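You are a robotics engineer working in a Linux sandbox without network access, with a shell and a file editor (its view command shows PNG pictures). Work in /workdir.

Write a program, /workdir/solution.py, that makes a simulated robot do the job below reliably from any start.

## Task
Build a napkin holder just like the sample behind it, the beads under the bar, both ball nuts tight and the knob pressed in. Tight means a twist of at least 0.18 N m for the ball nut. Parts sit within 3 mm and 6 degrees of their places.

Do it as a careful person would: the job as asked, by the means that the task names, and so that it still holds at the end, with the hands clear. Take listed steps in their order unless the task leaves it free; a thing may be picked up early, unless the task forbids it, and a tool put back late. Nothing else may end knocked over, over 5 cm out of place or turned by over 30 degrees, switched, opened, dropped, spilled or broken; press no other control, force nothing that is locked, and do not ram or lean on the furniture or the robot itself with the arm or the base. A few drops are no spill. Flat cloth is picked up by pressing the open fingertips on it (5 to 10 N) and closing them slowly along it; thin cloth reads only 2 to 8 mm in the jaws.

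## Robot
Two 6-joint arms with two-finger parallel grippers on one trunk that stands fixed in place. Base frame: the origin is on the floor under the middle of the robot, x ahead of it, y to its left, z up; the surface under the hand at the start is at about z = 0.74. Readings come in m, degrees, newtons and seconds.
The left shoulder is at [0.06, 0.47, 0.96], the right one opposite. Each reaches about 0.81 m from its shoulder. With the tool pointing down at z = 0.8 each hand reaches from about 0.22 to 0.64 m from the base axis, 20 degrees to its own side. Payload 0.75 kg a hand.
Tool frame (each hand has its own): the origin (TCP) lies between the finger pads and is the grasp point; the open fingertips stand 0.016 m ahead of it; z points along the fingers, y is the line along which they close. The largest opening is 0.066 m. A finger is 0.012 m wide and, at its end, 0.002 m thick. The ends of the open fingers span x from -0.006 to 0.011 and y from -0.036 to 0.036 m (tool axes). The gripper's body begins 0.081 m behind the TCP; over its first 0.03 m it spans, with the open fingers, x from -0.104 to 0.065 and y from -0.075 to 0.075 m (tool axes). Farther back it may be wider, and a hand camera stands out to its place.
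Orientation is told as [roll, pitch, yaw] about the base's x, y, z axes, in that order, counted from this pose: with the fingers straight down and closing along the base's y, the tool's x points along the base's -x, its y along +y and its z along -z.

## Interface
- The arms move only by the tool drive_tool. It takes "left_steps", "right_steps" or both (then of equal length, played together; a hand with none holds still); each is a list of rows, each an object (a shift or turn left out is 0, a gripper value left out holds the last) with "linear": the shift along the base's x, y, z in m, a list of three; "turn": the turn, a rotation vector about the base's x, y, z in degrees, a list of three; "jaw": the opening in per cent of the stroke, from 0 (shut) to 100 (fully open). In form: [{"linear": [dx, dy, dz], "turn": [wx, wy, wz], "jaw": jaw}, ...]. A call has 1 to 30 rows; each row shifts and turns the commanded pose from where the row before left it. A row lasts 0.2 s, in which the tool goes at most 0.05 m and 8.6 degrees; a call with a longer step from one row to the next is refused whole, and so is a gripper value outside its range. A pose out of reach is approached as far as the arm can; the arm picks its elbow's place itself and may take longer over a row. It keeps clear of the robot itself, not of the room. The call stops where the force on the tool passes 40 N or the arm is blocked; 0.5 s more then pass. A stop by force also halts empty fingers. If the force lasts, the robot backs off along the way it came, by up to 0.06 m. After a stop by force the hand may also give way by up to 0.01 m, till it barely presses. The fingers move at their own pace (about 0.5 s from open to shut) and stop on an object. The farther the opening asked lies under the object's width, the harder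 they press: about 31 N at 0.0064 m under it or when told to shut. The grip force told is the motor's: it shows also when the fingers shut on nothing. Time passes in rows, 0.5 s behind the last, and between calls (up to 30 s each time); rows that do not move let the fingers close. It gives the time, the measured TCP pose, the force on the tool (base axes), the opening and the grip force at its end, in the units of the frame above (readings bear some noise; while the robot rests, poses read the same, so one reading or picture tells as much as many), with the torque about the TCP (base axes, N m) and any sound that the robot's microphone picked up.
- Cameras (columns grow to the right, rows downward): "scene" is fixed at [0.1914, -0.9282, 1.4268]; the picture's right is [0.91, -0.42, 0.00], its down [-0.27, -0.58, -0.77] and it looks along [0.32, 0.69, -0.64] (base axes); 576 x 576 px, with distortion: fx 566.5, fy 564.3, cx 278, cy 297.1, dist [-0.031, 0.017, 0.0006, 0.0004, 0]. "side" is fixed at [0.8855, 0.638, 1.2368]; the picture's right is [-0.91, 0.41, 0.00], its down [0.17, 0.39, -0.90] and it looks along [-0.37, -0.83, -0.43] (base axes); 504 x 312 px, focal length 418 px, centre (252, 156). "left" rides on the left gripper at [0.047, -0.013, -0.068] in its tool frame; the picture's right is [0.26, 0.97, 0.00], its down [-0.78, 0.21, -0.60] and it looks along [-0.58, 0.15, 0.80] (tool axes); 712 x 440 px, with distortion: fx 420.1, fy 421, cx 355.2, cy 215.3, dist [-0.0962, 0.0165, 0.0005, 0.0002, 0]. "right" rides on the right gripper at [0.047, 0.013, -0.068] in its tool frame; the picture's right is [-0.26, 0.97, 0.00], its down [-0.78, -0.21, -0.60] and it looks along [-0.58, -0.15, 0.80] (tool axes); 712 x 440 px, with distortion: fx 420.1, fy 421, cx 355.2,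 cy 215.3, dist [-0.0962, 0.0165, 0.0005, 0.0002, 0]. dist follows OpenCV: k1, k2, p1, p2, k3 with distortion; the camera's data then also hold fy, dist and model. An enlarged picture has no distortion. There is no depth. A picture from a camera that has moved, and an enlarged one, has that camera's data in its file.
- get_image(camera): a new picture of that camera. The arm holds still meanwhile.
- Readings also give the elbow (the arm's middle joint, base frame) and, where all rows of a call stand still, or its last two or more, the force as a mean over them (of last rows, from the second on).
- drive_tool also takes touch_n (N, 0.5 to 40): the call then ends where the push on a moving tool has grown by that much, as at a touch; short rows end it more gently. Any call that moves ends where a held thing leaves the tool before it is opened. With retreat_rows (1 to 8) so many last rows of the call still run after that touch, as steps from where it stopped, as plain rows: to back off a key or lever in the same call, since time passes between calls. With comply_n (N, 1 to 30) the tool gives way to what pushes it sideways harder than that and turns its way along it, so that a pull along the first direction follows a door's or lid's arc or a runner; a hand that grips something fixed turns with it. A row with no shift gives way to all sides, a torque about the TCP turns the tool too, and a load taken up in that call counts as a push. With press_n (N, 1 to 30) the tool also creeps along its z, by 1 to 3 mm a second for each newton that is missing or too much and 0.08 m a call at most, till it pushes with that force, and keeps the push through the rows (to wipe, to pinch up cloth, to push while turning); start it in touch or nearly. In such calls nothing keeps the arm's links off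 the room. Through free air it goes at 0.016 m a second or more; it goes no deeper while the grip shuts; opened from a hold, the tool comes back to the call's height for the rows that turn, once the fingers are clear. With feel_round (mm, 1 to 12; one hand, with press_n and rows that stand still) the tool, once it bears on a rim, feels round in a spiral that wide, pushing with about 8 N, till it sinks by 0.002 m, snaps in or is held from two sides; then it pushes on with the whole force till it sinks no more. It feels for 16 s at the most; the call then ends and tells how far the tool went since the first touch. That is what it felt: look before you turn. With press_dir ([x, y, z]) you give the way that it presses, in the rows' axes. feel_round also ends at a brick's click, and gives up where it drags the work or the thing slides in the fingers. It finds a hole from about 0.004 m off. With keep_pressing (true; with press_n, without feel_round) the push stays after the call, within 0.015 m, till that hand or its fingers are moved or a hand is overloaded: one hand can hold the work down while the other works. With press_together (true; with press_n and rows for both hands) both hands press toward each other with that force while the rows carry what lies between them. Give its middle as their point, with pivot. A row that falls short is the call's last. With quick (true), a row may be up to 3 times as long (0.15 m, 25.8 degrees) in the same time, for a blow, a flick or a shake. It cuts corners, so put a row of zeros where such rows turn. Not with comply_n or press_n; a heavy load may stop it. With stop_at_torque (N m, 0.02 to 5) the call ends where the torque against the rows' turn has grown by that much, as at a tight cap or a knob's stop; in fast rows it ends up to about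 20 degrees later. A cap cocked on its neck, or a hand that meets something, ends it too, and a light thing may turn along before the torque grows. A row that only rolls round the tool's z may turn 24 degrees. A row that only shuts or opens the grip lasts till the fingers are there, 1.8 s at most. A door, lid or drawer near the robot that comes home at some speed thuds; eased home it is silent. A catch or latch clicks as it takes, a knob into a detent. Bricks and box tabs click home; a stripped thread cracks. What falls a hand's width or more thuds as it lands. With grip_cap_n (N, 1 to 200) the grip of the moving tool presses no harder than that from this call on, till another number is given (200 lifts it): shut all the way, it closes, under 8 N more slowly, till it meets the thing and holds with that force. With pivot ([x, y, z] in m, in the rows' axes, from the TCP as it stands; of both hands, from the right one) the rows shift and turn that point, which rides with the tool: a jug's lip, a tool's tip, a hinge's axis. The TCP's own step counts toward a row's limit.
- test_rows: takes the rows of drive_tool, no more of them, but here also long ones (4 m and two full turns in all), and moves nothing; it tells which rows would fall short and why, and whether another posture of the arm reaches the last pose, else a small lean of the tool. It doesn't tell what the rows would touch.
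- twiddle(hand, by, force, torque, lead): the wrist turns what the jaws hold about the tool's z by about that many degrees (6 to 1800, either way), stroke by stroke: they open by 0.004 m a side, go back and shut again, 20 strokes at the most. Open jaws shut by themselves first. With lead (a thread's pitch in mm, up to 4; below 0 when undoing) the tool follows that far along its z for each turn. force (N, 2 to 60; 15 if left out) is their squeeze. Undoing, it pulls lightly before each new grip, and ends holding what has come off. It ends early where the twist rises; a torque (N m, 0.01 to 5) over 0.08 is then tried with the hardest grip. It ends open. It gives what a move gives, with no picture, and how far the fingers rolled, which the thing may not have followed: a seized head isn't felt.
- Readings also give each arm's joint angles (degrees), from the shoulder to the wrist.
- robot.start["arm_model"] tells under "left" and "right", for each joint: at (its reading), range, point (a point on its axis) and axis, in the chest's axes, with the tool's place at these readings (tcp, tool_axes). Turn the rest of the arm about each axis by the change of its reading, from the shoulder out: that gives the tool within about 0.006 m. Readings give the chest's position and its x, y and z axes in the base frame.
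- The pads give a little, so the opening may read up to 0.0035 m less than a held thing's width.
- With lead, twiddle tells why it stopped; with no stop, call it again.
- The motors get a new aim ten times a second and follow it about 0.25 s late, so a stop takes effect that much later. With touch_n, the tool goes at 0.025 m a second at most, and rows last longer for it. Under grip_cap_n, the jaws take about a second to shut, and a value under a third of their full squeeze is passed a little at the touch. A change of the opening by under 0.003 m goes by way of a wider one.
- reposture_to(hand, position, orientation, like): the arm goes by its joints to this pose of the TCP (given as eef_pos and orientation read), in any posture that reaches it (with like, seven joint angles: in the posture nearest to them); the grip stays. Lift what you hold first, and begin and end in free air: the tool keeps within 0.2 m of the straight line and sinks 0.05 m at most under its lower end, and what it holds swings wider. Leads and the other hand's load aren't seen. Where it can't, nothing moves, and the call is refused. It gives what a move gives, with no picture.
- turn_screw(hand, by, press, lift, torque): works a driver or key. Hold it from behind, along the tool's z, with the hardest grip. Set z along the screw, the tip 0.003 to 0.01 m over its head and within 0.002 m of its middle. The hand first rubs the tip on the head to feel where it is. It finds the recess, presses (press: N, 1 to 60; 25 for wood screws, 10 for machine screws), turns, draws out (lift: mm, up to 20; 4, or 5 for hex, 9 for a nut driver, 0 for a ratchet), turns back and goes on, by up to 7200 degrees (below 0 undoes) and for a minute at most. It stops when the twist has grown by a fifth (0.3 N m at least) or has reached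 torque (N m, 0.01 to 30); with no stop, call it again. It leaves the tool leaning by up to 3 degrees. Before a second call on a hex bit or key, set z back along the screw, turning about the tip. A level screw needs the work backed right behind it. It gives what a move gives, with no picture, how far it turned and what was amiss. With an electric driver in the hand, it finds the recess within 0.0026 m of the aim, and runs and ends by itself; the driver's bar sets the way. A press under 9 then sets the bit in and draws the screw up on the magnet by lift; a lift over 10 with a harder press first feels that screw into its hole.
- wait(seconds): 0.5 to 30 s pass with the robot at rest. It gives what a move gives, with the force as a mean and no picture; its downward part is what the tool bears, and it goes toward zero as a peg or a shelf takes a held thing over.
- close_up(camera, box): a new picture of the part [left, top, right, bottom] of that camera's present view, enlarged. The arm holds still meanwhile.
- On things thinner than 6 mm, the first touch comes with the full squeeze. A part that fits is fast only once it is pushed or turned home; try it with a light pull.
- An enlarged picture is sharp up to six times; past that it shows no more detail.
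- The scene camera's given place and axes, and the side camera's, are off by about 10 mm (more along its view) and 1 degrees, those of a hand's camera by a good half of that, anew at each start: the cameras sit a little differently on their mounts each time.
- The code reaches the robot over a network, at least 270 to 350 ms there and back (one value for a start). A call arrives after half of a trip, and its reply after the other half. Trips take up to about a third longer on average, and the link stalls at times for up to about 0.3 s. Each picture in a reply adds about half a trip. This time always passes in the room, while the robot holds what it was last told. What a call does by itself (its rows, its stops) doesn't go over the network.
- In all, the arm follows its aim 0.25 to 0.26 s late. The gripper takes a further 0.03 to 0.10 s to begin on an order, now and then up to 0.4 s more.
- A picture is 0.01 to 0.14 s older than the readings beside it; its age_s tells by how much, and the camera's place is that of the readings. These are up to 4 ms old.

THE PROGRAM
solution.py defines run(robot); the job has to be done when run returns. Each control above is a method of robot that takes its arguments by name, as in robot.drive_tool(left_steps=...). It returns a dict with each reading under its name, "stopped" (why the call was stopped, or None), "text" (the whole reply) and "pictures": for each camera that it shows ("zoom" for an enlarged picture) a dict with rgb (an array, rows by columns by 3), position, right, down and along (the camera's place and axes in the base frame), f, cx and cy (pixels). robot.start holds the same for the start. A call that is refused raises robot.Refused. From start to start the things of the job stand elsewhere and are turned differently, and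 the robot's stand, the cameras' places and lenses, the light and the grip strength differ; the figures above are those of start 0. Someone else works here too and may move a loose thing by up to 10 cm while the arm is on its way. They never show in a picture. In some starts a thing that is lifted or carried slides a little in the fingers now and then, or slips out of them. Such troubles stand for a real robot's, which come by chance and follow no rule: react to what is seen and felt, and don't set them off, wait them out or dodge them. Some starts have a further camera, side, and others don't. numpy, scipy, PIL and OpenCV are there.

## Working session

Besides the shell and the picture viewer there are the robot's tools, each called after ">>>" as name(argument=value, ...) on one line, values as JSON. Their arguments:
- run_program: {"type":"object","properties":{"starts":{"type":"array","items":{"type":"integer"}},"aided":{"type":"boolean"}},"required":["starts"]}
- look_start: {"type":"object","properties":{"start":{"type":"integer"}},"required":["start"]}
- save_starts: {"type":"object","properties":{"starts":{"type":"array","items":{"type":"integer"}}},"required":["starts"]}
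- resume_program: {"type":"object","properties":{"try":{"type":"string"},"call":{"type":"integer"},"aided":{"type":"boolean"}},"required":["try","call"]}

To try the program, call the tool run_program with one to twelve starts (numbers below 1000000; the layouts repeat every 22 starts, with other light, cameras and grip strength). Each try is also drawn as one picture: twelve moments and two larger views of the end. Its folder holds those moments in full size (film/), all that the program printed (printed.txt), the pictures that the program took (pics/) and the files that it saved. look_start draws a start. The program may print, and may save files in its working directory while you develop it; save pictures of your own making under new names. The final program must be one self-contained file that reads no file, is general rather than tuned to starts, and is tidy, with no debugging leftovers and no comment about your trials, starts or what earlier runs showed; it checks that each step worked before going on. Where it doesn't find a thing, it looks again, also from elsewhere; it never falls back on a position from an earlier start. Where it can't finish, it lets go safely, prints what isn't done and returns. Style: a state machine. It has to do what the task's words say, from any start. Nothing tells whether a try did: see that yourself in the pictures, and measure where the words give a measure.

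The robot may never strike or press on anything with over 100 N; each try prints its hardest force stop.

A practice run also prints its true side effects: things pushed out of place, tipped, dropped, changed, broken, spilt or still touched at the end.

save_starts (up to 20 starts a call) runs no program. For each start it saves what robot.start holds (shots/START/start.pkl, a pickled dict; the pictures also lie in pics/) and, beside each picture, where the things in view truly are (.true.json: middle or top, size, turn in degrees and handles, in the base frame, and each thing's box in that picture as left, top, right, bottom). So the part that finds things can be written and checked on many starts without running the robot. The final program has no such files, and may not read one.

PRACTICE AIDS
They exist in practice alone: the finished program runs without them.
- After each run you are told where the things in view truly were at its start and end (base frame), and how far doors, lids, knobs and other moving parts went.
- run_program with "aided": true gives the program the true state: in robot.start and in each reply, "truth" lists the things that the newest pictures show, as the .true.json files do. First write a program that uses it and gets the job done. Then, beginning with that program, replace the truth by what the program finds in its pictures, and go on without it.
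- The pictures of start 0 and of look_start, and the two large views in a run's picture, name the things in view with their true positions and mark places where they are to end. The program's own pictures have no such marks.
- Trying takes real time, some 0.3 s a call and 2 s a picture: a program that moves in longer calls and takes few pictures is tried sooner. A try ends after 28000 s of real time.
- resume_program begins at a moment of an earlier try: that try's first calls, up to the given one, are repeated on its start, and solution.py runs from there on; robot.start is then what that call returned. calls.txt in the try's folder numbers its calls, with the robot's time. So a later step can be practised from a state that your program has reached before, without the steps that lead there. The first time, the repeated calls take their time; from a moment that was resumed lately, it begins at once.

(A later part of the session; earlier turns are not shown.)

>>> run_program(starts=[8800,8805,8807,8808,8812,8814,8816,8818,8820,8821,11002,11010])

```text
start 8800: the program ran to its end; ended at 2025 s after 1018 calls; force stops 0; side effects: none; picture: runs/032_start8800/film.png
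truly, at the start (base frame, m): holder base middle [0.503, -0.184, 0.796], turned 0.0 degrees; teal bead middle [0.406, 0.175, 0.762], turned -89.0 degrees; teal bead middle [0.407, 0.119, 0.762], turned -89.0 degrees; teal weight bar middle [0.623, -0.475, 0.762], turned -13.0 degrees; name plate middle [0.623, 0.095, 0.774], turned -89.0 degrees; dark spindle middle [0.551, 0.178, 0.786], turned -89.0 degrees; dark spindle middle [0.554, 0.01, 0.786], turned -89.0 degrees; dark spindle middle [0.482, 0.12, 0.786], turned -89.0 degrees; dark spindle middle [0.483, 0.064, 0.786], turned -89.0 degrees; pale spindle middle [0.552, 0.122, 0.786], turned -89.0 degrees; pale spindle middle [0.553, 0.066, 0.786], turned -89.0 degrees; pale spindle middle [0.481, 0.176, 0.786], turned -89.0 degrees; pale spindle middle [0.484, 0.008, 0.786], turned -89.0 degrees; top rail middle [0.32, -0.289, 0.746], turned 76.0 degrees; top rail middle [0.451, -0.606, 0.76], turned -104.0 degrees; brass collar middle [0.392, -0.061, 0.744], turned 93.0 degrees
truly, at the end (base frame, m): holder base middle [0.452, -0.19, 0.796], turned -4.0 degrees; teal bead middle [0.372, -0.184, 0.766], turned -107.0 degrees; teal bead middle [0.532, -0.196, 0.766], turned -5.0 degrees; teal weight bar middle [0.451, -0.191, 0.778], turned -4.0 degrees; name plate middle [0.447, -0.26, 0.778], turned -4.0 degrees; dark spindle middle [0.376, -0.125, 0.79], turned -91.0 degrees; dark spindle middle [0.368, -0.244, 0.79], turned -2.0 degrees; dark spindle middle [0.536, -0.136, 0.79], turned -169.0 degrees; dark spindle middle [0.527, -0.256, 0.79], turned -21.0 degrees; pale spindle middle [0.374, -0.153, 0.79], turned -153.0 degrees; pale spindle middle [0.534, -0.166, 0.79], turned -139.0 degrees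; pale spindle middle [0.529, -0.227, 0.79], turned -64.0 degrees; pale spindle middle [0.37, -0.215, 0.79], turned 131.0 degrees; top rail middle [0.531, -0.196, 0.826], turned 86.0 degrees; top rail middle [0.372, -0.185, 0.826], turned 87.0 degrees; brass collar middle [0.531, -0.196, 0.836], turned -137.0 degrees
a bead is not where it was
the bar cannot be put there as it is held
the collar does not go in
a ball nut has withstood 0.227 N m
a ball nut has withstood 0.202 N m
The holder is built.

start 8805: the program ran to its end; ended at 2171 s after 1065 calls; force stops 0; side effects: none; picture: runs/032_start8805/film.png
truly, at the start (base frame, m): holder base middle [0.5, -0.107, 0.796], turned -74.0 degrees; teal bead middle [0.365, 0.233, 0.762], turned -85.0 degrees; teal bead middle [0.37, 0.177, 0.762], turned -85.0 degrees; teal weight bar middle [0.675, -0.38, 0.746], turned 89.0 degrees; name plate middle [0.587, 0.169, 0.774], turned -85.0 degrees; dark spindle middle [0.509, 0.246, 0.786], turned -85.0 degrees; dark spindle middle [0.524, 0.079, 0.786], turned -85.0 degrees; dark spindle middle [0.445, 0.184, 0.786], turned -85.0 degrees; dark spindle middle [0.45, 0.128, 0.786], turned -85.0 degrees; pale spindle middle [0.514, 0.191, 0.786], turned -85.0 degrees; pale spindle middle [0.519, 0.135, 0.786], turned -85.0 degrees; pale spindle middle [0.44, 0.24, 0.786], turned -85.0 degrees; pale spindle middle [0.455, 0.073, 0.786], turned -85.0 degrees; top rail middle [0.512, -0.323, 0.762], turned 174.0 degrees; top rail middle [0.475, -0.53, 0.746], turned 5.0 degrees; brass collar middle [0.363, -0.149, 0.744], turned 115.0 degrees
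truly, at the end (base frame, m): holder base middle [0.467, -0.13, 0.796], turned -61.0 degrees; teal weight bar middle [0.466, -0.13, 0.778], turned 119.0 degrees; name plate middle [0.406, -0.163, 0.778], turned 118.0 degrees; dark spindle middle [0.481, -0.031, 0.79], turned -105.0 degrees; dark spindle middle [0.376, -0.089, 0.79], turned -106.0 degrees; dark spindle middle [0.559, -0.171, 0.79], turned -106.0 degrees; dark spindle middle [0.453, -0.229, 0.79], turned -46.0 degrees; pale spindle middle [0.401, -0.075, 0.79], turned -134.0 degrees; pale spindle middle [0.533, -0.184, 0.79], turned -167.0 degrees; pale spindle middle [0.456, -0.045, 0.79], turned -128.0 degrees; pale spindle middle [0.478, -0.215, 0.79], turned -106.0 degrees; top rail middle [0.429, -0.06, 0.826], turned -151.0 degrees; top rail middle [0.506, -0.199, 0.826], turned 30.0 degrees; brass collar middle [0.429, -0.06, 0.836], turned 106.0 degrees; brass collar middle [0.506, -0.199, 0.836], turned 25.0 degrees; brass knob middle [0.466, -0.13, 0.792], turned -56.0 degrees
a collar is not where it was
a collar is not where it was
a collar is not where it was
the fingers did not close on the bar
a ball nut has withstood 0.181 N m
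a ball nut has withstood 0.181 N m
The holder is built.

start 8807: the program ran to its end; ended at 1687 s after 844 calls; force stops 0; side effects: none; picture: runs/032_start8807/film.png
truly, at the start (base frame, m): holder base middle [0.39, -0.135, 0.796], turned -156.0 degrees; teal bead middle [0.351, 0.183, 0.762], turned -76.0 degrees; teal bead middle [0.344, 0.148, 0.762], turned -87.0 degrees; teal weight bar middle [0.581, -0.421, 0.762], turned -98.0 degrees; name plate middle [0.561, 0.13, 0.774], turned -87.0 degrees; dark spindle middle [0.486, 0.211, 0.786], turned -87.0 degrees; dark spindle middle [0.495, 0.043, 0.786], turned -87.0 degrees; dark spindle middle [0.419, 0.151, 0.786], turned -87.0 degrees; dark spindle middle [0.422, 0.095, 0.786], turned -87.0 degrees; pale spindle middle [0.489, 0.155, 0.786], turned -87.0 degrees; pale spindle middle [0.492, 0.099, 0.786], turned -87.0 degrees; pale spindle middle [0.417, 0.207, 0.786], turned -87.0 degrees; pale spindle middle [0.425, 0.039, 0.786], turned -87.0 degrees; top rail middle [0.639, -0.497, 0.746], turned 80.0 degrees; top rail middle [0.413, -0.551, 0.746], turned -11.0 degrees; brass collar middle [0.305, 0.085, 0.76], turned 96.0 degrees
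truly, at the end (base frame, m): holder base middle [0.38, -0.138, 0.796], turned -162.0 degrees; teal bead middle [0.304, -0.162, 0.766], turned -72.0 degrees; teal bead middle [0.456, -0.113, 0.766], turned -24.0 degrees; teal weight bar middle [0.379, -0.138, 0.778], turned -162.0 degrees; name plate middle [0.358, -0.072, 0.778], turned 18.0 degrees; dark spindle middle [0.285, -0.106, 0.79], turned -139.0 degrees; dark spindle middle [0.475, -0.17, 0.79], turned -57.0 degrees; dark spindle middle [0.437, -0.056, 0.79], turned -146.0 degrees; dark spindle middle [0.323, -0.22, 0.79], turned -68.0 degrees; pale spindle middle [0.466, -0.142, 0.79], turned -54.0 degrees; pale spindle middle [0.294, -0.134, 0.79], turned -128.0 degrees; pale spindle middle [0.446, -0.084, 0.79], turned -117.0 degrees; pale spindle middle [0.313, -0.192, 0.79], turned 154.0 degrees; top rail middle [0.303, -0.162, 0.826], turned 109.0 degrees; top rail middle [0.455, -0.113, 0.826], turned 108.0 degrees; brass collar middle [0.455, -0.113, 0.836], turned -50.0 degrees
a collar is not where it was
a ball nut has withstood 0.212 N m
a ball nut has withstood 0.199 N m
The holder is built.

start 8808: the program ran to its end; ended at 2199 s after 1111 calls; force stops 0; side effects: none; picture: runs/032_start8808/film.png
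truly, at the start (base frame, m): holder base middle [0.554, 0.019, 0.796], turned -89.0 degrees; teal bead middle [0.429, 0.346, 0.762], turned -86.0 degrees; teal bead middle [0.439, 0.275, 0.762], turned 15.0 degrees; teal weight bar middle [0.637, -0.253, 0.762], turned -78.0 degrees; name plate middle [0.65, 0.277, 0.774], turned -86.0 degrees; dark spindle middle [0.574, 0.356, 0.786], turned -86.0 degrees; dark spindle middle [0.586, 0.189, 0.786], turned -86.0 degrees; dark spindle middle [0.508, 0.295, 0.786], turned -86.0 degrees; dark spindle middle [0.512, 0.239, 0.786], turned -86.0 degrees; pale spindle middle [0.578, 0.3, 0.786], turned -86.0 degrees; pale spindle middle [0.582, 0.244, 0.786], turned -86.0 degrees; pale spindle middle [0.504, 0.351, 0.786], turned -86.0 degrees; pale spindle middle [0.516, 0.184, 0.786], turned -86.0 degrees; top rail middle [0.711, -0.242, 0.746], turned 88.0 degrees; top rail middle [0.54, -0.275, 0.762], turned 7.0 degrees; brass collar middle [0.699, 0.371, 0.744], turned 21.0 degrees
truly, at the end (base frame, m): holder base middle [0.464, -0.025, 0.796], turned -17.0 degrees; teal bead middle [0.54, -0.048, 0.766], turned -130.0 degrees; teal bead middle [0.388, -0.003, 0.766], turned 71.0 degrees; teal weight bar middle [0.465, -0.025, 0.778], turned -17.0 degrees; name plate middle [0.444, -0.092, 0.778], turned -16.0 degrees; dark spindle middle [0.524, -0.105, 0.79], turned -17.0 degrees; dark spindle middle [0.405, 0.055, 0.79], turned -152.0 degrees; dark spindle middle [0.37, -0.06, 0.79], turned -124.0 degrees; dark spindle middle [0.557, 0.009, 0.79], turned -1.0 degrees; pale spindle middle [0.396, 0.028, 0.79], turned -120.0 degrees; pale spindle middle [0.379, -0.032, 0.79], turned 19.0 degrees; pale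 spindle middle [0.532, -0.078, 0.79], turned -165.0 degrees; pale spindle middle [0.549, -0.018, 0.79], turned -134.0 degrees; top rail middle [0.54, -0.048, 0.826], turned 74.0 degrees; top rail middle [0.387, -0.002, 0.826], turned 73.0 degrees; brass collar middle [0.54, -0.048, 0.836], turned 36.0 degrees
a ball nut has withstood 0.207 N m
a ball nut has withstood 0.203 N m
a knob is not where it was
a knob is not where it was
a knob is not where it was
a knob is not where it was
a knob is not where it was
a knob is not where it was
a knob is not where it was
a knob is not where it was
a knob is not where it was
Not done: knob

start 8812: the program ran to its end; ended at 2142 s after 1055 calls; force stops 0; side effects: none; picture: runs/032_start8812/film.png
truly, at the start (base frame, m): holder base middle [0.459, -0.047, 0.796], turned 80.0 degrees; teal bead middle [0.471, 0.294, 0.762], turned -92.0 degrees; teal bead middle [0.469, 0.238, 0.762], turned -92.0 degrees; teal weight bar middle [0.709, -0.338, 0.76], turned -9.0 degrees; name plate middle [0.683, 0.203, 0.774], turned -92.0 degrees; dark spindle middle [0.615, 0.289, 0.786], turned -92.0 degrees; dark spindle middle [0.61, 0.121, 0.786], turned -92.0 degrees; dark spindle middle [0.544, 0.235, 0.786], turned -92.0 degrees; dark spindle middle [0.542, 0.179, 0.786], turned -92.0 degrees; pale spindle middle [0.614, 0.233, 0.786], turned -92.0 degrees; pale spindle middle [0.612, 0.177, 0.786], turned -92.0 degrees; pale spindle middle [0.545, 0.291, 0.786], turned -92.0 degrees; pale spindle middle [0.54, 0.123, 0.786], turned -92.0 degrees; top rail middle [0.562, -0.468, 0.761], turned 91.0 degrees; top rail middle [0.498, -0.395, 0.762], turned 79.0 degrees; brass collar middle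 [0.599, 0.358, 0.744], turned -73.0 degrees
truly, at the end (base frame, m): holder base middle [0.425, -0.111, 0.796], turned 91.0 degrees; teal bead middle [0.424, -0.032, 0.766], turned 132.0 degrees; teal bead middle [0.426, -0.191, 0.766], turned -63.0 degrees; teal weight bar middle [0.426, -0.111, 0.778], turned -89.0 degrees; name plate middle [0.495, -0.11, 0.778], turned 91.0 degrees; dark spindle middle [0.366, -0.192, 0.79], turned -134.0 degrees; dark spindle middle [0.486, -0.19, 0.79], turned -14.0 degrees; dark spindle middle [0.484, -0.031, 0.79], turned -115.0 degrees; dark spindle middle [0.364, -0.033, 0.79], turned -74.0 degrees; pale spindle middle [0.396, -0.191, 0.79], turned -134.0 degrees; pale spindle middle [0.455, -0.031, 0.79], turned -163.0 degrees; pale spindle middle [0.393, -0.032, 0.79], turned -87.0 degrees; pale spindle middle [0.458, -0.19, 0.79], turned -68.0 degrees; top rail middle [0.424, -0.032, 0.826], turned -179.0 degrees; top rail middle [0.427, -0.191, 0.826], turned 1.0 degrees; brass collar middle [0.427, -0.191, 0.836], turned -43.0 degrees
a ball nut has withstood 0.207 N m
a ball nut has withstood 0.205 N m
The holder is built.

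start 8814: the program ran to its end; ended at 1798 s after 928 calls; force stops 0; side effects: none; picture: runs/032_start8814/film.png
truly, at the start (base frame, m): holder base middle [0.436, -0.099, 0.796], turned -82.0 degrees; teal bead middle [0.337, 0.274, 0.762], turned 70.0 degrees; teal bead middle [0.32, 0.186, 0.762], turned 31.0 degrees; teal weight bar middle [0.561, -0.427, 0.762], turned -94.0 degrees; name plate middle [0.536, 0.161, 0.774], turned -94.0 degrees; dark spindle middle [0.473, 0.25, 0.786], turned -94.0 degrees; dark spindle middle [0.46, 0.082, 0.786], turned -94.0 degrees; dark spindle middle [0.399, 0.199, 0.786], turned -94.0 degrees; dark spindle middle [0.394, 0.143, 0.786], turned -94.0 degrees; pale spindle middle [0.469, 0.194, 0.786], turned -94.0 degrees; pale spindle middle [0.464, 0.138, 0.786], turned -94.0 degrees; pale spindle middle [0.403, 0.255, 0.786], turned -94.0 degrees; pale spindle middle [0.39, 0.088, 0.786], turned -94.0 degrees; top rail middle [0.414, -0.255, 0.746], turned -178.0 degrees; top rail middle [0.449, -0.477, 0.762], turned -77.0 degrees; brass collar middle [0.262, 0.011, 0.744], turned 126.0 degrees
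truly, at the end (base frame, m): holder base middle [0.363, -0.044, 0.796], turned 170.0 degrees; teal bead middle [0.285, -0.03, 0.766], turned -172.0 degrees; teal bead middle [0.441, -0.059, 0.766], turned -55.0 degrees; teal weight bar middle [0.363, -0.044, 0.778], turned 169.0 degrees; name plate middle [0.375, 0.025, 0.778], turned 170.0 degrees; dark spindle middle [0.452, 0.0, 0.79], turned 94.0 degrees; dark spindle middle [0.274, -0.089, 0.79], turned -149.0 degrees; dark spindle middle [0.43, -0.118, 0.79], turned 138.0 degrees; dark spindle middle [0.295, 0.029, 0.79], turned -85.0 degrees; pale spindle middle [0.279, -0.06, 0.79], turned 125.0 degrees; pale spindle middle [0.447, -0.029, 0.79], turned -142.0 degrees; pale spindle middle [0.436, -0.089, 0.79], turned 167.0 degrees; pale spindle middle [0.29, 0.001, 0.79], turned 125.0 degrees; top rail middle [0.284, -0.03, 0.826], turned 80.0 degrees; top rail middle [0.441, -0.059, 0.826], turned -101.0 degrees; brass collar middle [0.442, -0.058, 0.836], turned -106.0 degrees
a collar is not where it was
a collar is not where it was
a collar is not where it was
a collar is not where it was
a collar is not where it was
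Not done: collar, ball nut, ball nut, knob

start 8816: the program ran to its end; ended at 1445 s after 771 calls; force stops 0; side effects: none; picture: runs/032_start8816/film.png
truly, at the start (base frame, m): holder base middle [0.467, -0.163, 0.796], turned -77.0 degrees; teal bead middle [0.335, 0.235, 0.762], turned -88.0 degrees; teal bead middle [0.338, 0.179, 0.762], turned -88.0 degrees; teal weight bar middle [0.526, -0.413, 0.762], turned -88.0 degrees; name plate middle [0.554, 0.159, 0.774], turned -88.0 degrees; dark spindle middle [0.48, 0.24, 0.786], turned -88.0 degrees; dark spindle middle [0.487, 0.072, 0.786], turned -88.0 degrees; dark spindle middle [0.413, 0.182, 0.786], turned -88.0 degrees; dark spindle middle [0.415, 0.126, 0.786], turned -88.0 degrees; pale spindle middle [0.482, 0.184, 0.786], turned -88.0 degrees; pale spindle middle [0.485, 0.128, 0.786], turned -88.0 degrees; pale spindle middle [0.41, 0.238, 0.786], turned -88.0 degrees; pale spindle middle [0.417, 0.07, 0.786], turned -88.0 degrees; top rail middle [0.593, -0.372, 0.751], turned 94.0 degrees; top rail middle [0.319, -0.592, 0.746], turned -144.0 degrees; brass collar middle [0.398, 0.004, 0.744], turned 174.0 degrees
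truly, at the end (base frame, m): holder base middle [0.458, -0.164, 0.796], turned -81.0 degrees; teal bead middle [0.47, -0.242, 0.766], turned -88.0 degrees; teal bead middle [0.446, -0.085, 0.766], turned -156.0 degrees; teal weight bar middle [0.457, -0.165, 0.778], turned -81.0 degrees; name plate middle [0.388, -0.174, 0.778], turned -81.0 degrees; dark spindle middle [0.386, -0.094, 0.79], turned -80.0 degrees; dark spindle middle [0.411, -0.252, 0.79], turned -6.0 degrees; dark spindle middle [0.505, -0.076, 0.79], turned -6.0 degrees; dark spindle middle [0.529, -0.233, 0.79], turned -35.0 degrees; pale spindle middle [0.5, -0.238, 0.79], turned -6.0 degrees; pale spindle middle [0.415, -0.089, 0.79], turned -100.0 degrees; pale spindle middle [0.477, -0.08, 0.79], turned -6.0 degrees; pale spindle middle [0.439, -0.248, 0.79], turned -161.0 degrees; top rail middle [0.47, -0.242, 0.826], turned 9.0 degrees; top rail middle [0.446, -0.085, 0.826], turned -171.0 degrees; brass collar middle [0.47, -0.242, 0.836], turned -155.0 degrees
a ball nut has withstood 0.205 N m
a ball nut has withstood 0.215 N m
The holder is built.

start 8818: the program ran to its end; ended at 1589 s after 796 calls; force stops 0; side effects: none; picture: runs/032_start8818/film.png
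truly, at the start (base frame, m): holder base middle [0.38, -0.099, 0.796], turned 5.0 degrees; teal bead middle [0.265, 0.253, 0.762], turned -78.0 degrees; teal bead middle [0.283, 0.194, 0.762], turned -90.0 degrees; teal weight bar middle [0.653, -0.444, 0.757], turned -78.0 degrees; name plate middle [0.497, 0.165, 0.774], turned -90.0 degrees; dark spindle middle [0.428, 0.249, 0.786], turned -90.0 degrees; dark spindle middle [0.427, 0.081, 0.786], turned -90.0 degrees; dark spindle middle [0.358, 0.194, 0.786], turned -90.0 degrees; dark spindle middle [0.357, 0.138, 0.786], turned -90.0 degrees; pale spindle middle [0.428, 0.193, 0.786], turned -90.0 degrees; pale spindle middle [0.427, 0.137, 0.786], turned -90.0 degrees; pale spindle middle [0.358, 0.25, 0.786], turned -90.0 degrees; pale spindle middle [0.357, 0.082, 0.786], turned -90.0 degrees; top rail middle [0.541, -0.394, 0.762], turned 88.0 degrees; top rail middle [0.456, -0.428, 0.762], turned 63.0 degrees; brass collar middle [0.547, 0.258, 0.744], turned 145.0 degrees
truly, at the end (base frame, m): holder base middle [0.38, -0.064, 0.796], turned -22.0 degrees; teal bead middle [0.453, -0.094, 0.766], turned -121.0 degrees; teal bead middle [0.306, -0.034, 0.766], turned 98.0 degrees; teal weight bar middle [0.379, -0.064, 0.778], turned -22.0 degrees; name plate middle [0.353, -0.128, 0.778], turned 158.0 degrees; dark spindle middle [0.328, 0.022, 0.79], turned 173.0 degrees; dark spindle middle [0.283, -0.089, 0.79], turned 173.0 degrees; dark spindle middle [0.476, -0.039, 0.79], turned -67.0 degrees; dark spindle middle [0.431, -0.15, 0.79], turned -97.0 degrees; pale spindle middle [0.317, -0.005, 0.79], turned -157.0 degrees; pale spindle middle [0.442, -0.122, 0.79], turned -82.0 degrees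; pale spindle middle [0.465, -0.065, 0.79], turned -67.0 degrees; pale spindle middle [0.294, -0.063, 0.79], turned -86.0 degrees; top rail middle [0.305, -0.034, 0.826], turned 68.0 degrees; top rail middle [0.453, -0.094, 0.826], turned 68.0 degrees; brass collar middle [0.454, -0.094, 0.836], turned -144.0 degrees
the fingers did not get down beside the collar
a ball nut has withstood 0.217 N m
a ball nut has withstood 0.212 N m
The holder is built.

start 8820: the program ran to its end; ended at 1556 s after 829 calls; force stops 0; side effects: none; picture: runs/032_start8820/film.png
truly, at the start (base frame, m): holder base middle [0.507, -0.21, 0.796], turned -85.0 degrees; teal bead middle [0.334, 0.161, 0.762], turned -91.0 degrees; teal bead middle [0.346, 0.115, 0.762], turned 59.0 degrees; teal weight bar middle [0.636, -0.497, 0.756], turned -134.0 degrees; name plate middle [0.548, 0.074, 0.774], turned -91.0 degrees; dark spindle middle [0.479, 0.159, 0.786], turned -91.0 degrees; dark spindle middle [0.477, -0.009, 0.786], turned -91.0 degrees; dark spindle middle [0.408, 0.104, 0.786], turned -91.0 degrees; dark spindle middle [0.408, 0.048, 0.786], turned -91.0 degrees; pale spindle middle [0.478, 0.103, 0.786], turned -91.0 degrees; pale spindle middle [0.478, 0.047, 0.786], turned -91.0 degrees; pale spindle middle [0.409, 0.16, 0.786], turned -91.0 degrees; pale spindle middle [0.407, -0.008, 0.786], turned -91.0 degrees; top rail middle [0.383, -0.293, 0.746], turned 87.0 degrees; top rail middle [0.367, -0.627, 0.751], turned 0.0 degrees; brass collar middle [0.624, 0.082, 0.744], turned 154.0 degrees
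truly, at the end (base frame, m): holder base middle [0.497, -0.209, 0.796], turned -89.0 degrees; teal bead middle [0.498, -0.289, 0.766], turned -52.0 degrees; teal weight bar middle [0.497, -0.21, 0.778], turned 91.0 degrees; name plate middle [0.427, -0.21, 0.778], turned 91.0 degrees; dark spindle middle [0.436, -0.13, 0.79], turned -44.0 degrees; dark spindle middle [0.558, -0.288, 0.79], turned -58.0 degrees; dark spindle middle [0.556, -0.128, 0.79], turned -74.0 degrees; dark spindle middle [0.438, -0.289, 0.79], turned -118.0 degrees; pale spindle middle [0.527, -0.128, 0.79], turned -134.0 degrees; pale spindle middle [0.467, -0.289, 0.79], turned -149.0 degrees; pale spindle middle [0.465, -0.129, 0.79], turned -151.0 degrees; pale spindle middle [0.529, -0.288, 0.79], turned -134.0 degrees; top rail middle [0.496, -0.128, 0.826], turned 0.0 degrees; top rail middle [0.498, -0.288, 0.826], turned 1.0 degrees; brass collar middle [0.498, -0.288, 0.836], turned 46.0 degrees; brass collar middle [0.496, -0.128, 0.836], turned 107.0 degrees
the fingers did not close on the rail
a ball nut has withstood 0.182 N m
a ball nut has withstood 0.223 N m
The holder is built.

start 8821: the program ran to its end; ended at 1483 s after 724 calls; force stops 0; side effects: none; picture: runs/032_start8821/film.png
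truly, at the start (base frame, m): holder base middle [0.429, -0.132, 0.796], turned 9.0 degrees; teal bead middle [0.307, 0.201, 0.762], turned -89.0 degrees; teal bead middle [0.309, 0.145, 0.762], turned -89.0 degrees; teal weight bar middle [0.555, -0.436, 0.76], turned 146.0 degrees; name plate middle [0.524, 0.122, 0.774], turned -89.0 degrees; dark spindle middle [0.452, 0.204, 0.786], turned -89.0 degrees; dark spindle middle [0.456, 0.036, 0.786], turned -89.0 degrees; dark spindle middle [0.383, 0.147, 0.786], turned -89.0 degrees; dark spindle middle [0.385, 0.091, 0.786], turned -89.0 degrees; pale spindle middle [0.453, 0.148, 0.786], turned -89.0 degrees; pale spindle middle [0.455, 0.092, 0.786], turned -89.0 degrees; pale spindle middle [0.382, 0.203, 0.786], turned -89.0 degrees; pale spindle middle [0.386, 0.035, 0.786], turned -89.0 degrees; top rail middle [0.434, -0.43, 0.762], turned -87.0 degrees; top rail middle [0.393, -0.579, 0.758], turned 87.0 degrees; brass collar middle [0.294, -0.196, 0.744], turned 146.0 degrees
truly, at the end (base frame, m): holder base middle [0.4, -0.146, 0.796], turned 8.0 degrees; teal bead middle [0.321, -0.156, 0.766], turned 131.0 degrees; teal bead middle [0.479, -0.135, 0.766], turned -52.0 degrees; teal weight bar middle [0.399, -0.146, 0.778], turned -172.0 degrees; name plate middle [0.41, -0.214, 0.778], turned 8.0 degrees; dark spindle middle [0.313, -0.097, 0.79], turned -142.0 degrees; dark spindle middle [0.33, -0.215, 0.79], turned -127.0 degrees; dark spindle middle [0.471, -0.076, 0.79], turned 173.0 degrees; dark spindle middle [0.488, -0.194, 0.79], turned -67.0 degrees; pale spindle middle [0.317, -0.126, 0.79], turned 172.0 degrees; pale spindle middle [0.484, -0.165, 0.79], turned -41.0 degrees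; pale spindle middle [0.475, -0.104, 0.79], turned -7.0 degrees; pale spindle middle [0.326, -0.187, 0.79], turned -67.0 degrees; top rail middle [0.322, -0.156, 0.826], turned -81.0 degrees; top rail middle [0.48, -0.135, 0.826], turned -82.0 degrees; brass collar middle [0.48, -0.134, 0.836], turned 19.0 degrees
a ball nut has withstood 0.180 N m
a ball nut has withstood 0.202 N m
The holder is built.

start 11002: the program ran to its end; ended at 1545 s after 765 calls; force stops 0; side effects: none; picture: runs/032_start11002/film.png
truly, at the start (base frame, m): holder base middle [0.468, -0.145, 0.796], turned 71.0 degrees; teal bead middle [0.371, 0.196, 0.762], turned -86.0 degrees; teal bead middle [0.392, 0.13, 0.762], turned -69.0 degrees; teal weight bar middle [0.635, -0.401, 0.762], turned 29.0 degrees; name plate middle [0.591, 0.126, 0.774], turned -86.0 degrees; dark spindle middle [0.515, 0.206, 0.786], turned -86.0 degrees; dark spindle middle [0.526, 0.038, 0.786], turned -86.0 degrees; dark spindle middle [0.449, 0.145, 0.786], turned -86.0 degrees; dark spindle middle [0.453, 0.089, 0.786], turned -86.0 degrees; pale spindle middle [0.519, 0.15, 0.786], turned -86.0 degrees; pale spindle middle [0.522, 0.094, 0.786], turned -86.0 degrees; pale spindle middle [0.446, 0.201, 0.786], turned -86.0 degrees; pale spindle middle [0.456, 0.033, 0.786], turned -86.0 degrees; top rail middle [0.375, -0.605, 0.746], turned -163.0 degrees; top rail middle [0.457, -0.404, 0.762], turned -89.0 degrees; brass collar middle [0.607, 0.008, 0.76], turned 141.0 degrees
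truly, at the end (base frame, m): holder base middle [0.409, -0.099, 0.796], turned 1.0 degrees; teal bead middle [0.329, -0.1, 0.766], turned -160.0 degrees; teal bead middle [0.489, -0.098, 0.766], turned 139.0 degrees; teal weight bar middle [0.408, -0.099, 0.778], turned -180.0 degrees; name plate middle [0.409, -0.169, 0.778], turned -179.0 degrees; dark spindle middle [0.488, -0.038, 0.79], turned 105.0 degrees; dark spindle middle [0.33, -0.16, 0.79], turned -135.0 degrees; dark spindle middle [0.489, -0.157, 0.79], turned -180.0 degrees; dark spindle middle [0.328, -0.04, 0.79], turned -105.0 degrees; pale spindle middle [0.33, -0.131, 0.79], turned 76.0 degrees; pale spindle middle [0.488, -0.067, 0.79], turned -180.0 degrees; pale spindle middle [0.489, -0.128, 0.79], turned -133.0 degrees; pale spindle middle [0.329, -0.069, 0.79], turned 134.0 degrees; top rail middle [0.329, -0.101, 0.826], turned 91.0 degrees; top rail middle [0.489, -0.098, 0.826], turned 91.0 degrees; brass collar middle [0.604, 0.008, 0.76], turned 141.0 degrees
the bar slipped out of the fingers
a collar is not where it was
Not done: collar, ball nut, ball nut, knob

start 11010: the program ran to its end; ended at 1700 s after 845 calls; force stops 0; side effects: none; picture: runs/032_start11010/film.png
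truly, at the start (base frame, m): holder base middle [0.401, -0.228, 0.796], turned -163.0 degrees; teal bead middle [0.331, 0.127, 0.762], turned 76.0 degrees; teal bead middle [0.321, 0.066, 0.762], turned -89.0 degrees; teal weight bar middle [0.652, -0.524, 0.759], turned 29.0 degrees; name plate middle [0.536, 0.04, 0.774], turned -89.0 degrees; dark spindle middle [0.465, 0.124, 0.786], turned -89.0 degrees; dark spindle middle [0.467, -0.044, 0.786], turned -89.0 degrees; dark spindle middle [0.396, 0.067, 0.786], turned -89.0 degrees; dark spindle middle [0.396, 0.011, 0.786], turned -89.0 degrees; pale spindle middle [0.466, 0.068, 0.786], turned -89.0 degrees; pale spindle middle [0.466, 0.012, 0.786], turned -89.0 degrees; pale spindle middle [0.395, 0.123, 0.786], turned -89.0 degrees; pale spindle middle [0.397, -0.045, 0.786], turned -89.0 degrees; top rail middle [0.524, -0.528, 0.762], turned -96.0 degrees; top rail middle [0.469, -0.479, 0.762], turned 70.0 degrees; brass collar middle [0.265, 0.118, 0.744], turned -97.0 degrees
truly, at the end (base frame, m): holder base middle [0.399, -0.244, 0.796], turned -160.0 degrees; teal bead middle [0.324, -0.271, 0.766], turned -21.0 degrees; teal bead middle [0.474, -0.218, 0.766], turned 173.0 degrees; teal weight bar middle [0.398, -0.244, 0.778], turned -160.0 degrees; name plate middle [0.376, -0.179, 0.778], turned -160.0 degrees; dark spindle middle [0.455, -0.161, 0.79], turned 115.0 degrees; dark spindle middle [0.344, -0.327, 0.79], turned 40.0 degrees; dark spindle middle [0.304, -0.214, 0.79], turned 156.0 degrees; dark spindle middle [0.495, -0.274, 0.79], turned -87.0 degrees; pale spindle middle [0.485, -0.247, 0.79], turned 148.0 degrees; pale spindle middle [0.313, -0.242, 0.79], turned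 -161.0 degrees; pale spindle middle [0.464, -0.189, 0.79], turned 176.0 degrees; pale spindle middle [0.334, -0.3, 0.79], turned 155.0 degrees; top rail middle [0.324, -0.271, 0.826], turned 110.0 degrees; top rail middle [0.475, -0.217, 0.826], turned -70.0 degrees; brass collar middle [0.323, -0.271, 0.836], turned -179.0 degrees
the name plate slipped out of the fingers
a ball nut has withstood 0.193 N m
a ball nut has withstood 0.203 N m
The holder is built.
```

```bash
cd /workdir; for s in 8808 8814 11002; do echo $s; ls runs/032_start$s/pics | grep png | tail -n 62 | sed 's/.png//' | tr '\n' ' '; echo; done
```

```text
8808
610_left 620_left 622_left 633_left 637_left 647_left 649_left 660_left 663_right 665_right 667_right 674_right 676_right 698_right 701_right 711_right 713_right 716_right 733_right 736_right 739_right 748_right 750_right 762_right 765_left 777_left 785_left 794_left 796_left 806_left 809_right 811_right 819_right 821_right 832_right 838_right 843_right 850_right 856_right 866_right 871_right 877_right 882_right 888_right 893_right 900_right 905_right 921_right 925_left 934_left 937_right 947_right 950_left 959_left 962_right 964_right 971_right 973_right 980_right 985_right 990_right 995_right 
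8814
791_left 794_right 805_right 807_right 816_right 818_right 826_right 828_right 836_right 838_right 846_right 848_right 857_right 859_right 870_right 872_right 880_right 883_left 891_left 894_left 896_left 911_left 913_scene 914_zoom 915_zoom 916_zoom 917_zoom 918_zoom 919_zoom 920_zoom 921_zoom 922_zoom 923_zoom 924_zoom 925_zoom 926_zoom 927_zoom 928_zoom 930_left 932_left 943_left 946_left 957_left 960_left 968_left 970_scene 971_zoom 972_zoom 973_zoom 974_zoom 975_zoom 976_zoom 977_zoom 978_zoom 979_zoom 980_zoom 981_zoom 982_zoom 983_zoom 984_zoom 985_zoom 987_left 
11002
509_left 520_left 522_left 534_left 542_left 545_left 555_left 564_right 570_right 572_right 584_right 587_right 598_right 600_right 605_right 626_right 629_right 637_right 639_right 646_right 663_right 667_left 670_scene 671_zoom 672_zoom 673_zoom 674_zoom 675_zoom 676_zoom 677_zoom 678_zoom 679_zoom 680_zoom 681_zoom 682_zoom 683_zoom 685_left 687_left 696_left 698_left 706_left 709_right 711_right 721_right 723_right 731_right 733_right 745_right 747_right 756_right 758_right 767_right 769_right 777_right 779_right 788_right 790_right 800_right 803_right 811_right 813_right 822_right 
```

View /workdir/runs/032_start8808/film.png

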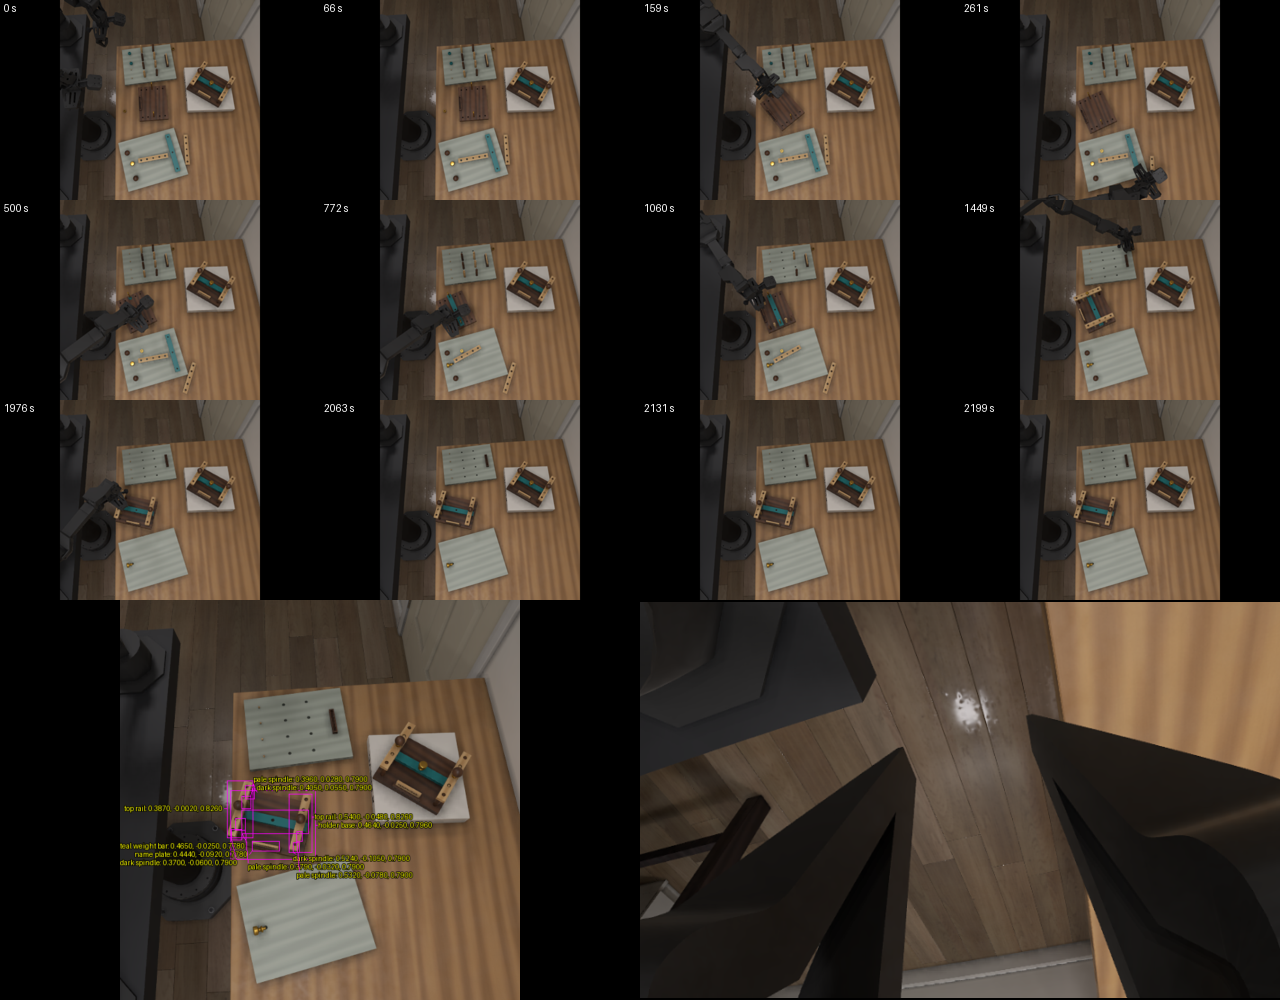

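View /workdir/runs/032_start8814/film.png

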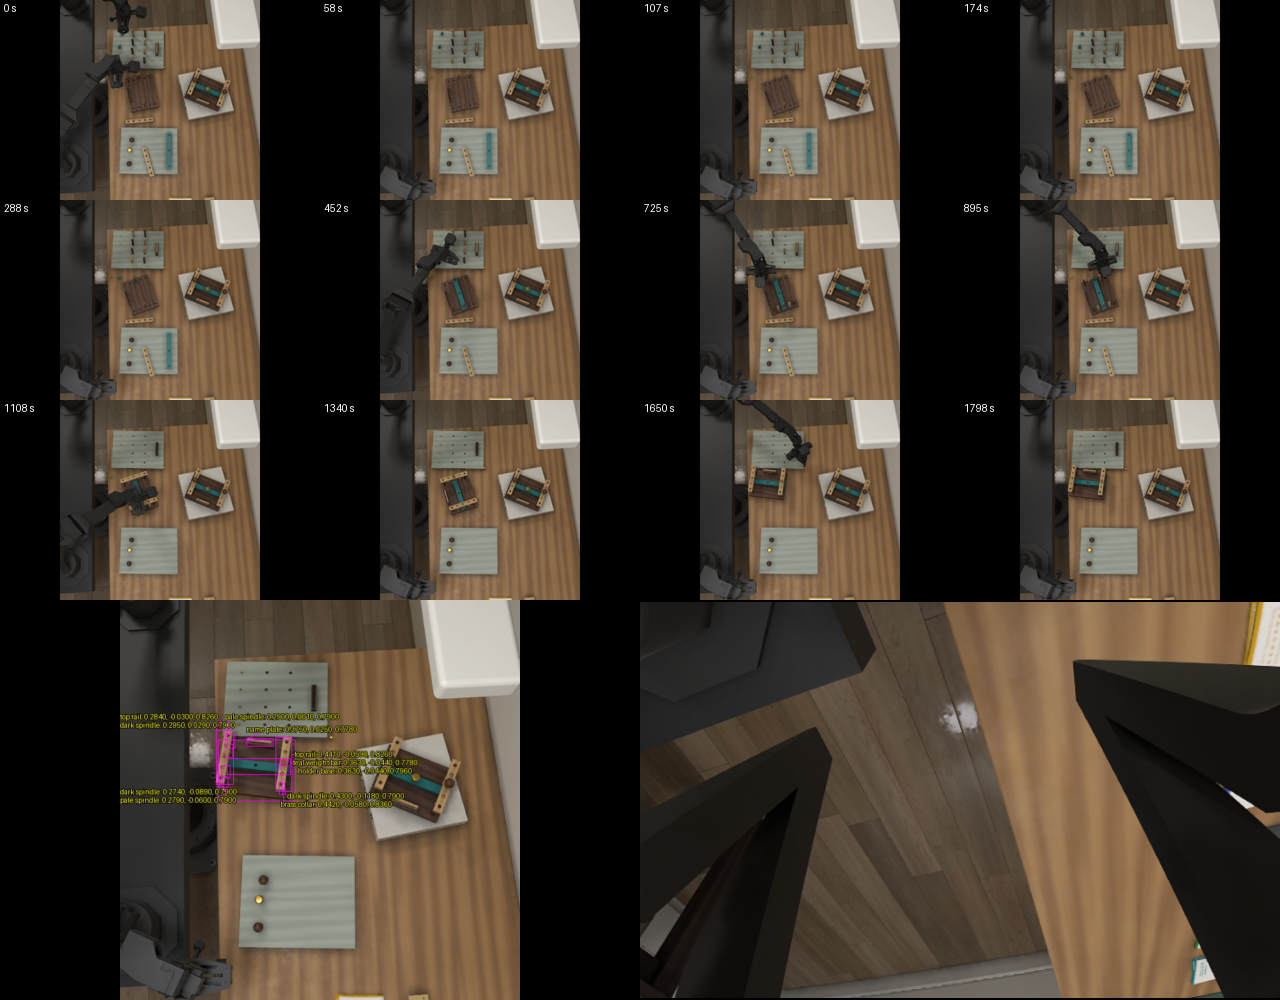

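View /workdir/runs/032_start11002/film.png

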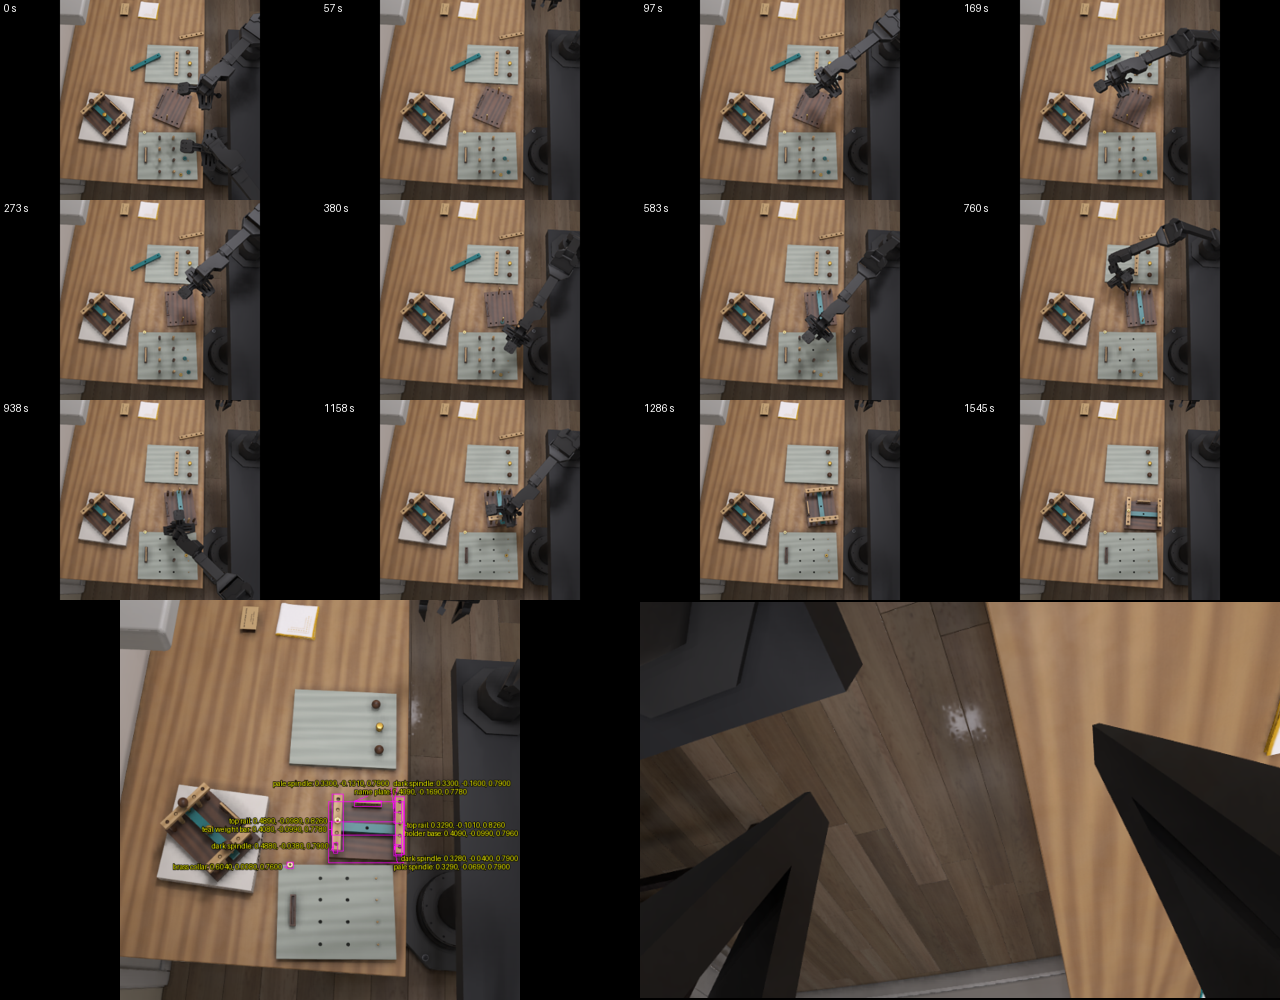

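```bash
cd /workdir; ls; wc -l src/*.py; cat runs/032_start8808/printed.txt 2>/dev/null | head -50; ls runs | tail -15
```

```text
bak
exp
pics
runs
shots
solution.py
src
start0
tools
view
   172 src/a_geometry.py
   489 src/b_vision.py
   128 src/c_shapes.py
    73 src/d_calibration.py
   153 src/dev_log.py
   250 src/e_arm.py
   156 src/f_kit.py
   206 src/g_world.py
   126 src/h_finding.py
   337 src/i_eyes.py
   366 src/j_planner.py
   499 src/k_hands.py
   350 src/l_job.py
  3305 total
a ball nut has withstood 0.207 N m
a ball nut has withstood 0.203 N m
a knob is not where it was
a knob is not where it was
a knob is not where it was
a knob is not where it was
a knob is not where it was
a knob is not where it was
a knob is not where it was
a knob is not where it was
a knob is not where it was
Not done: knob
031_start8815
031_start8817
031_start8819
032_start11002
032_start11010
032_start8800
032_start8805
032_start8807
032_start8808
032_start8812
032_start8814
032_start8816
032_start8818
032_start8820
032_start8821
```

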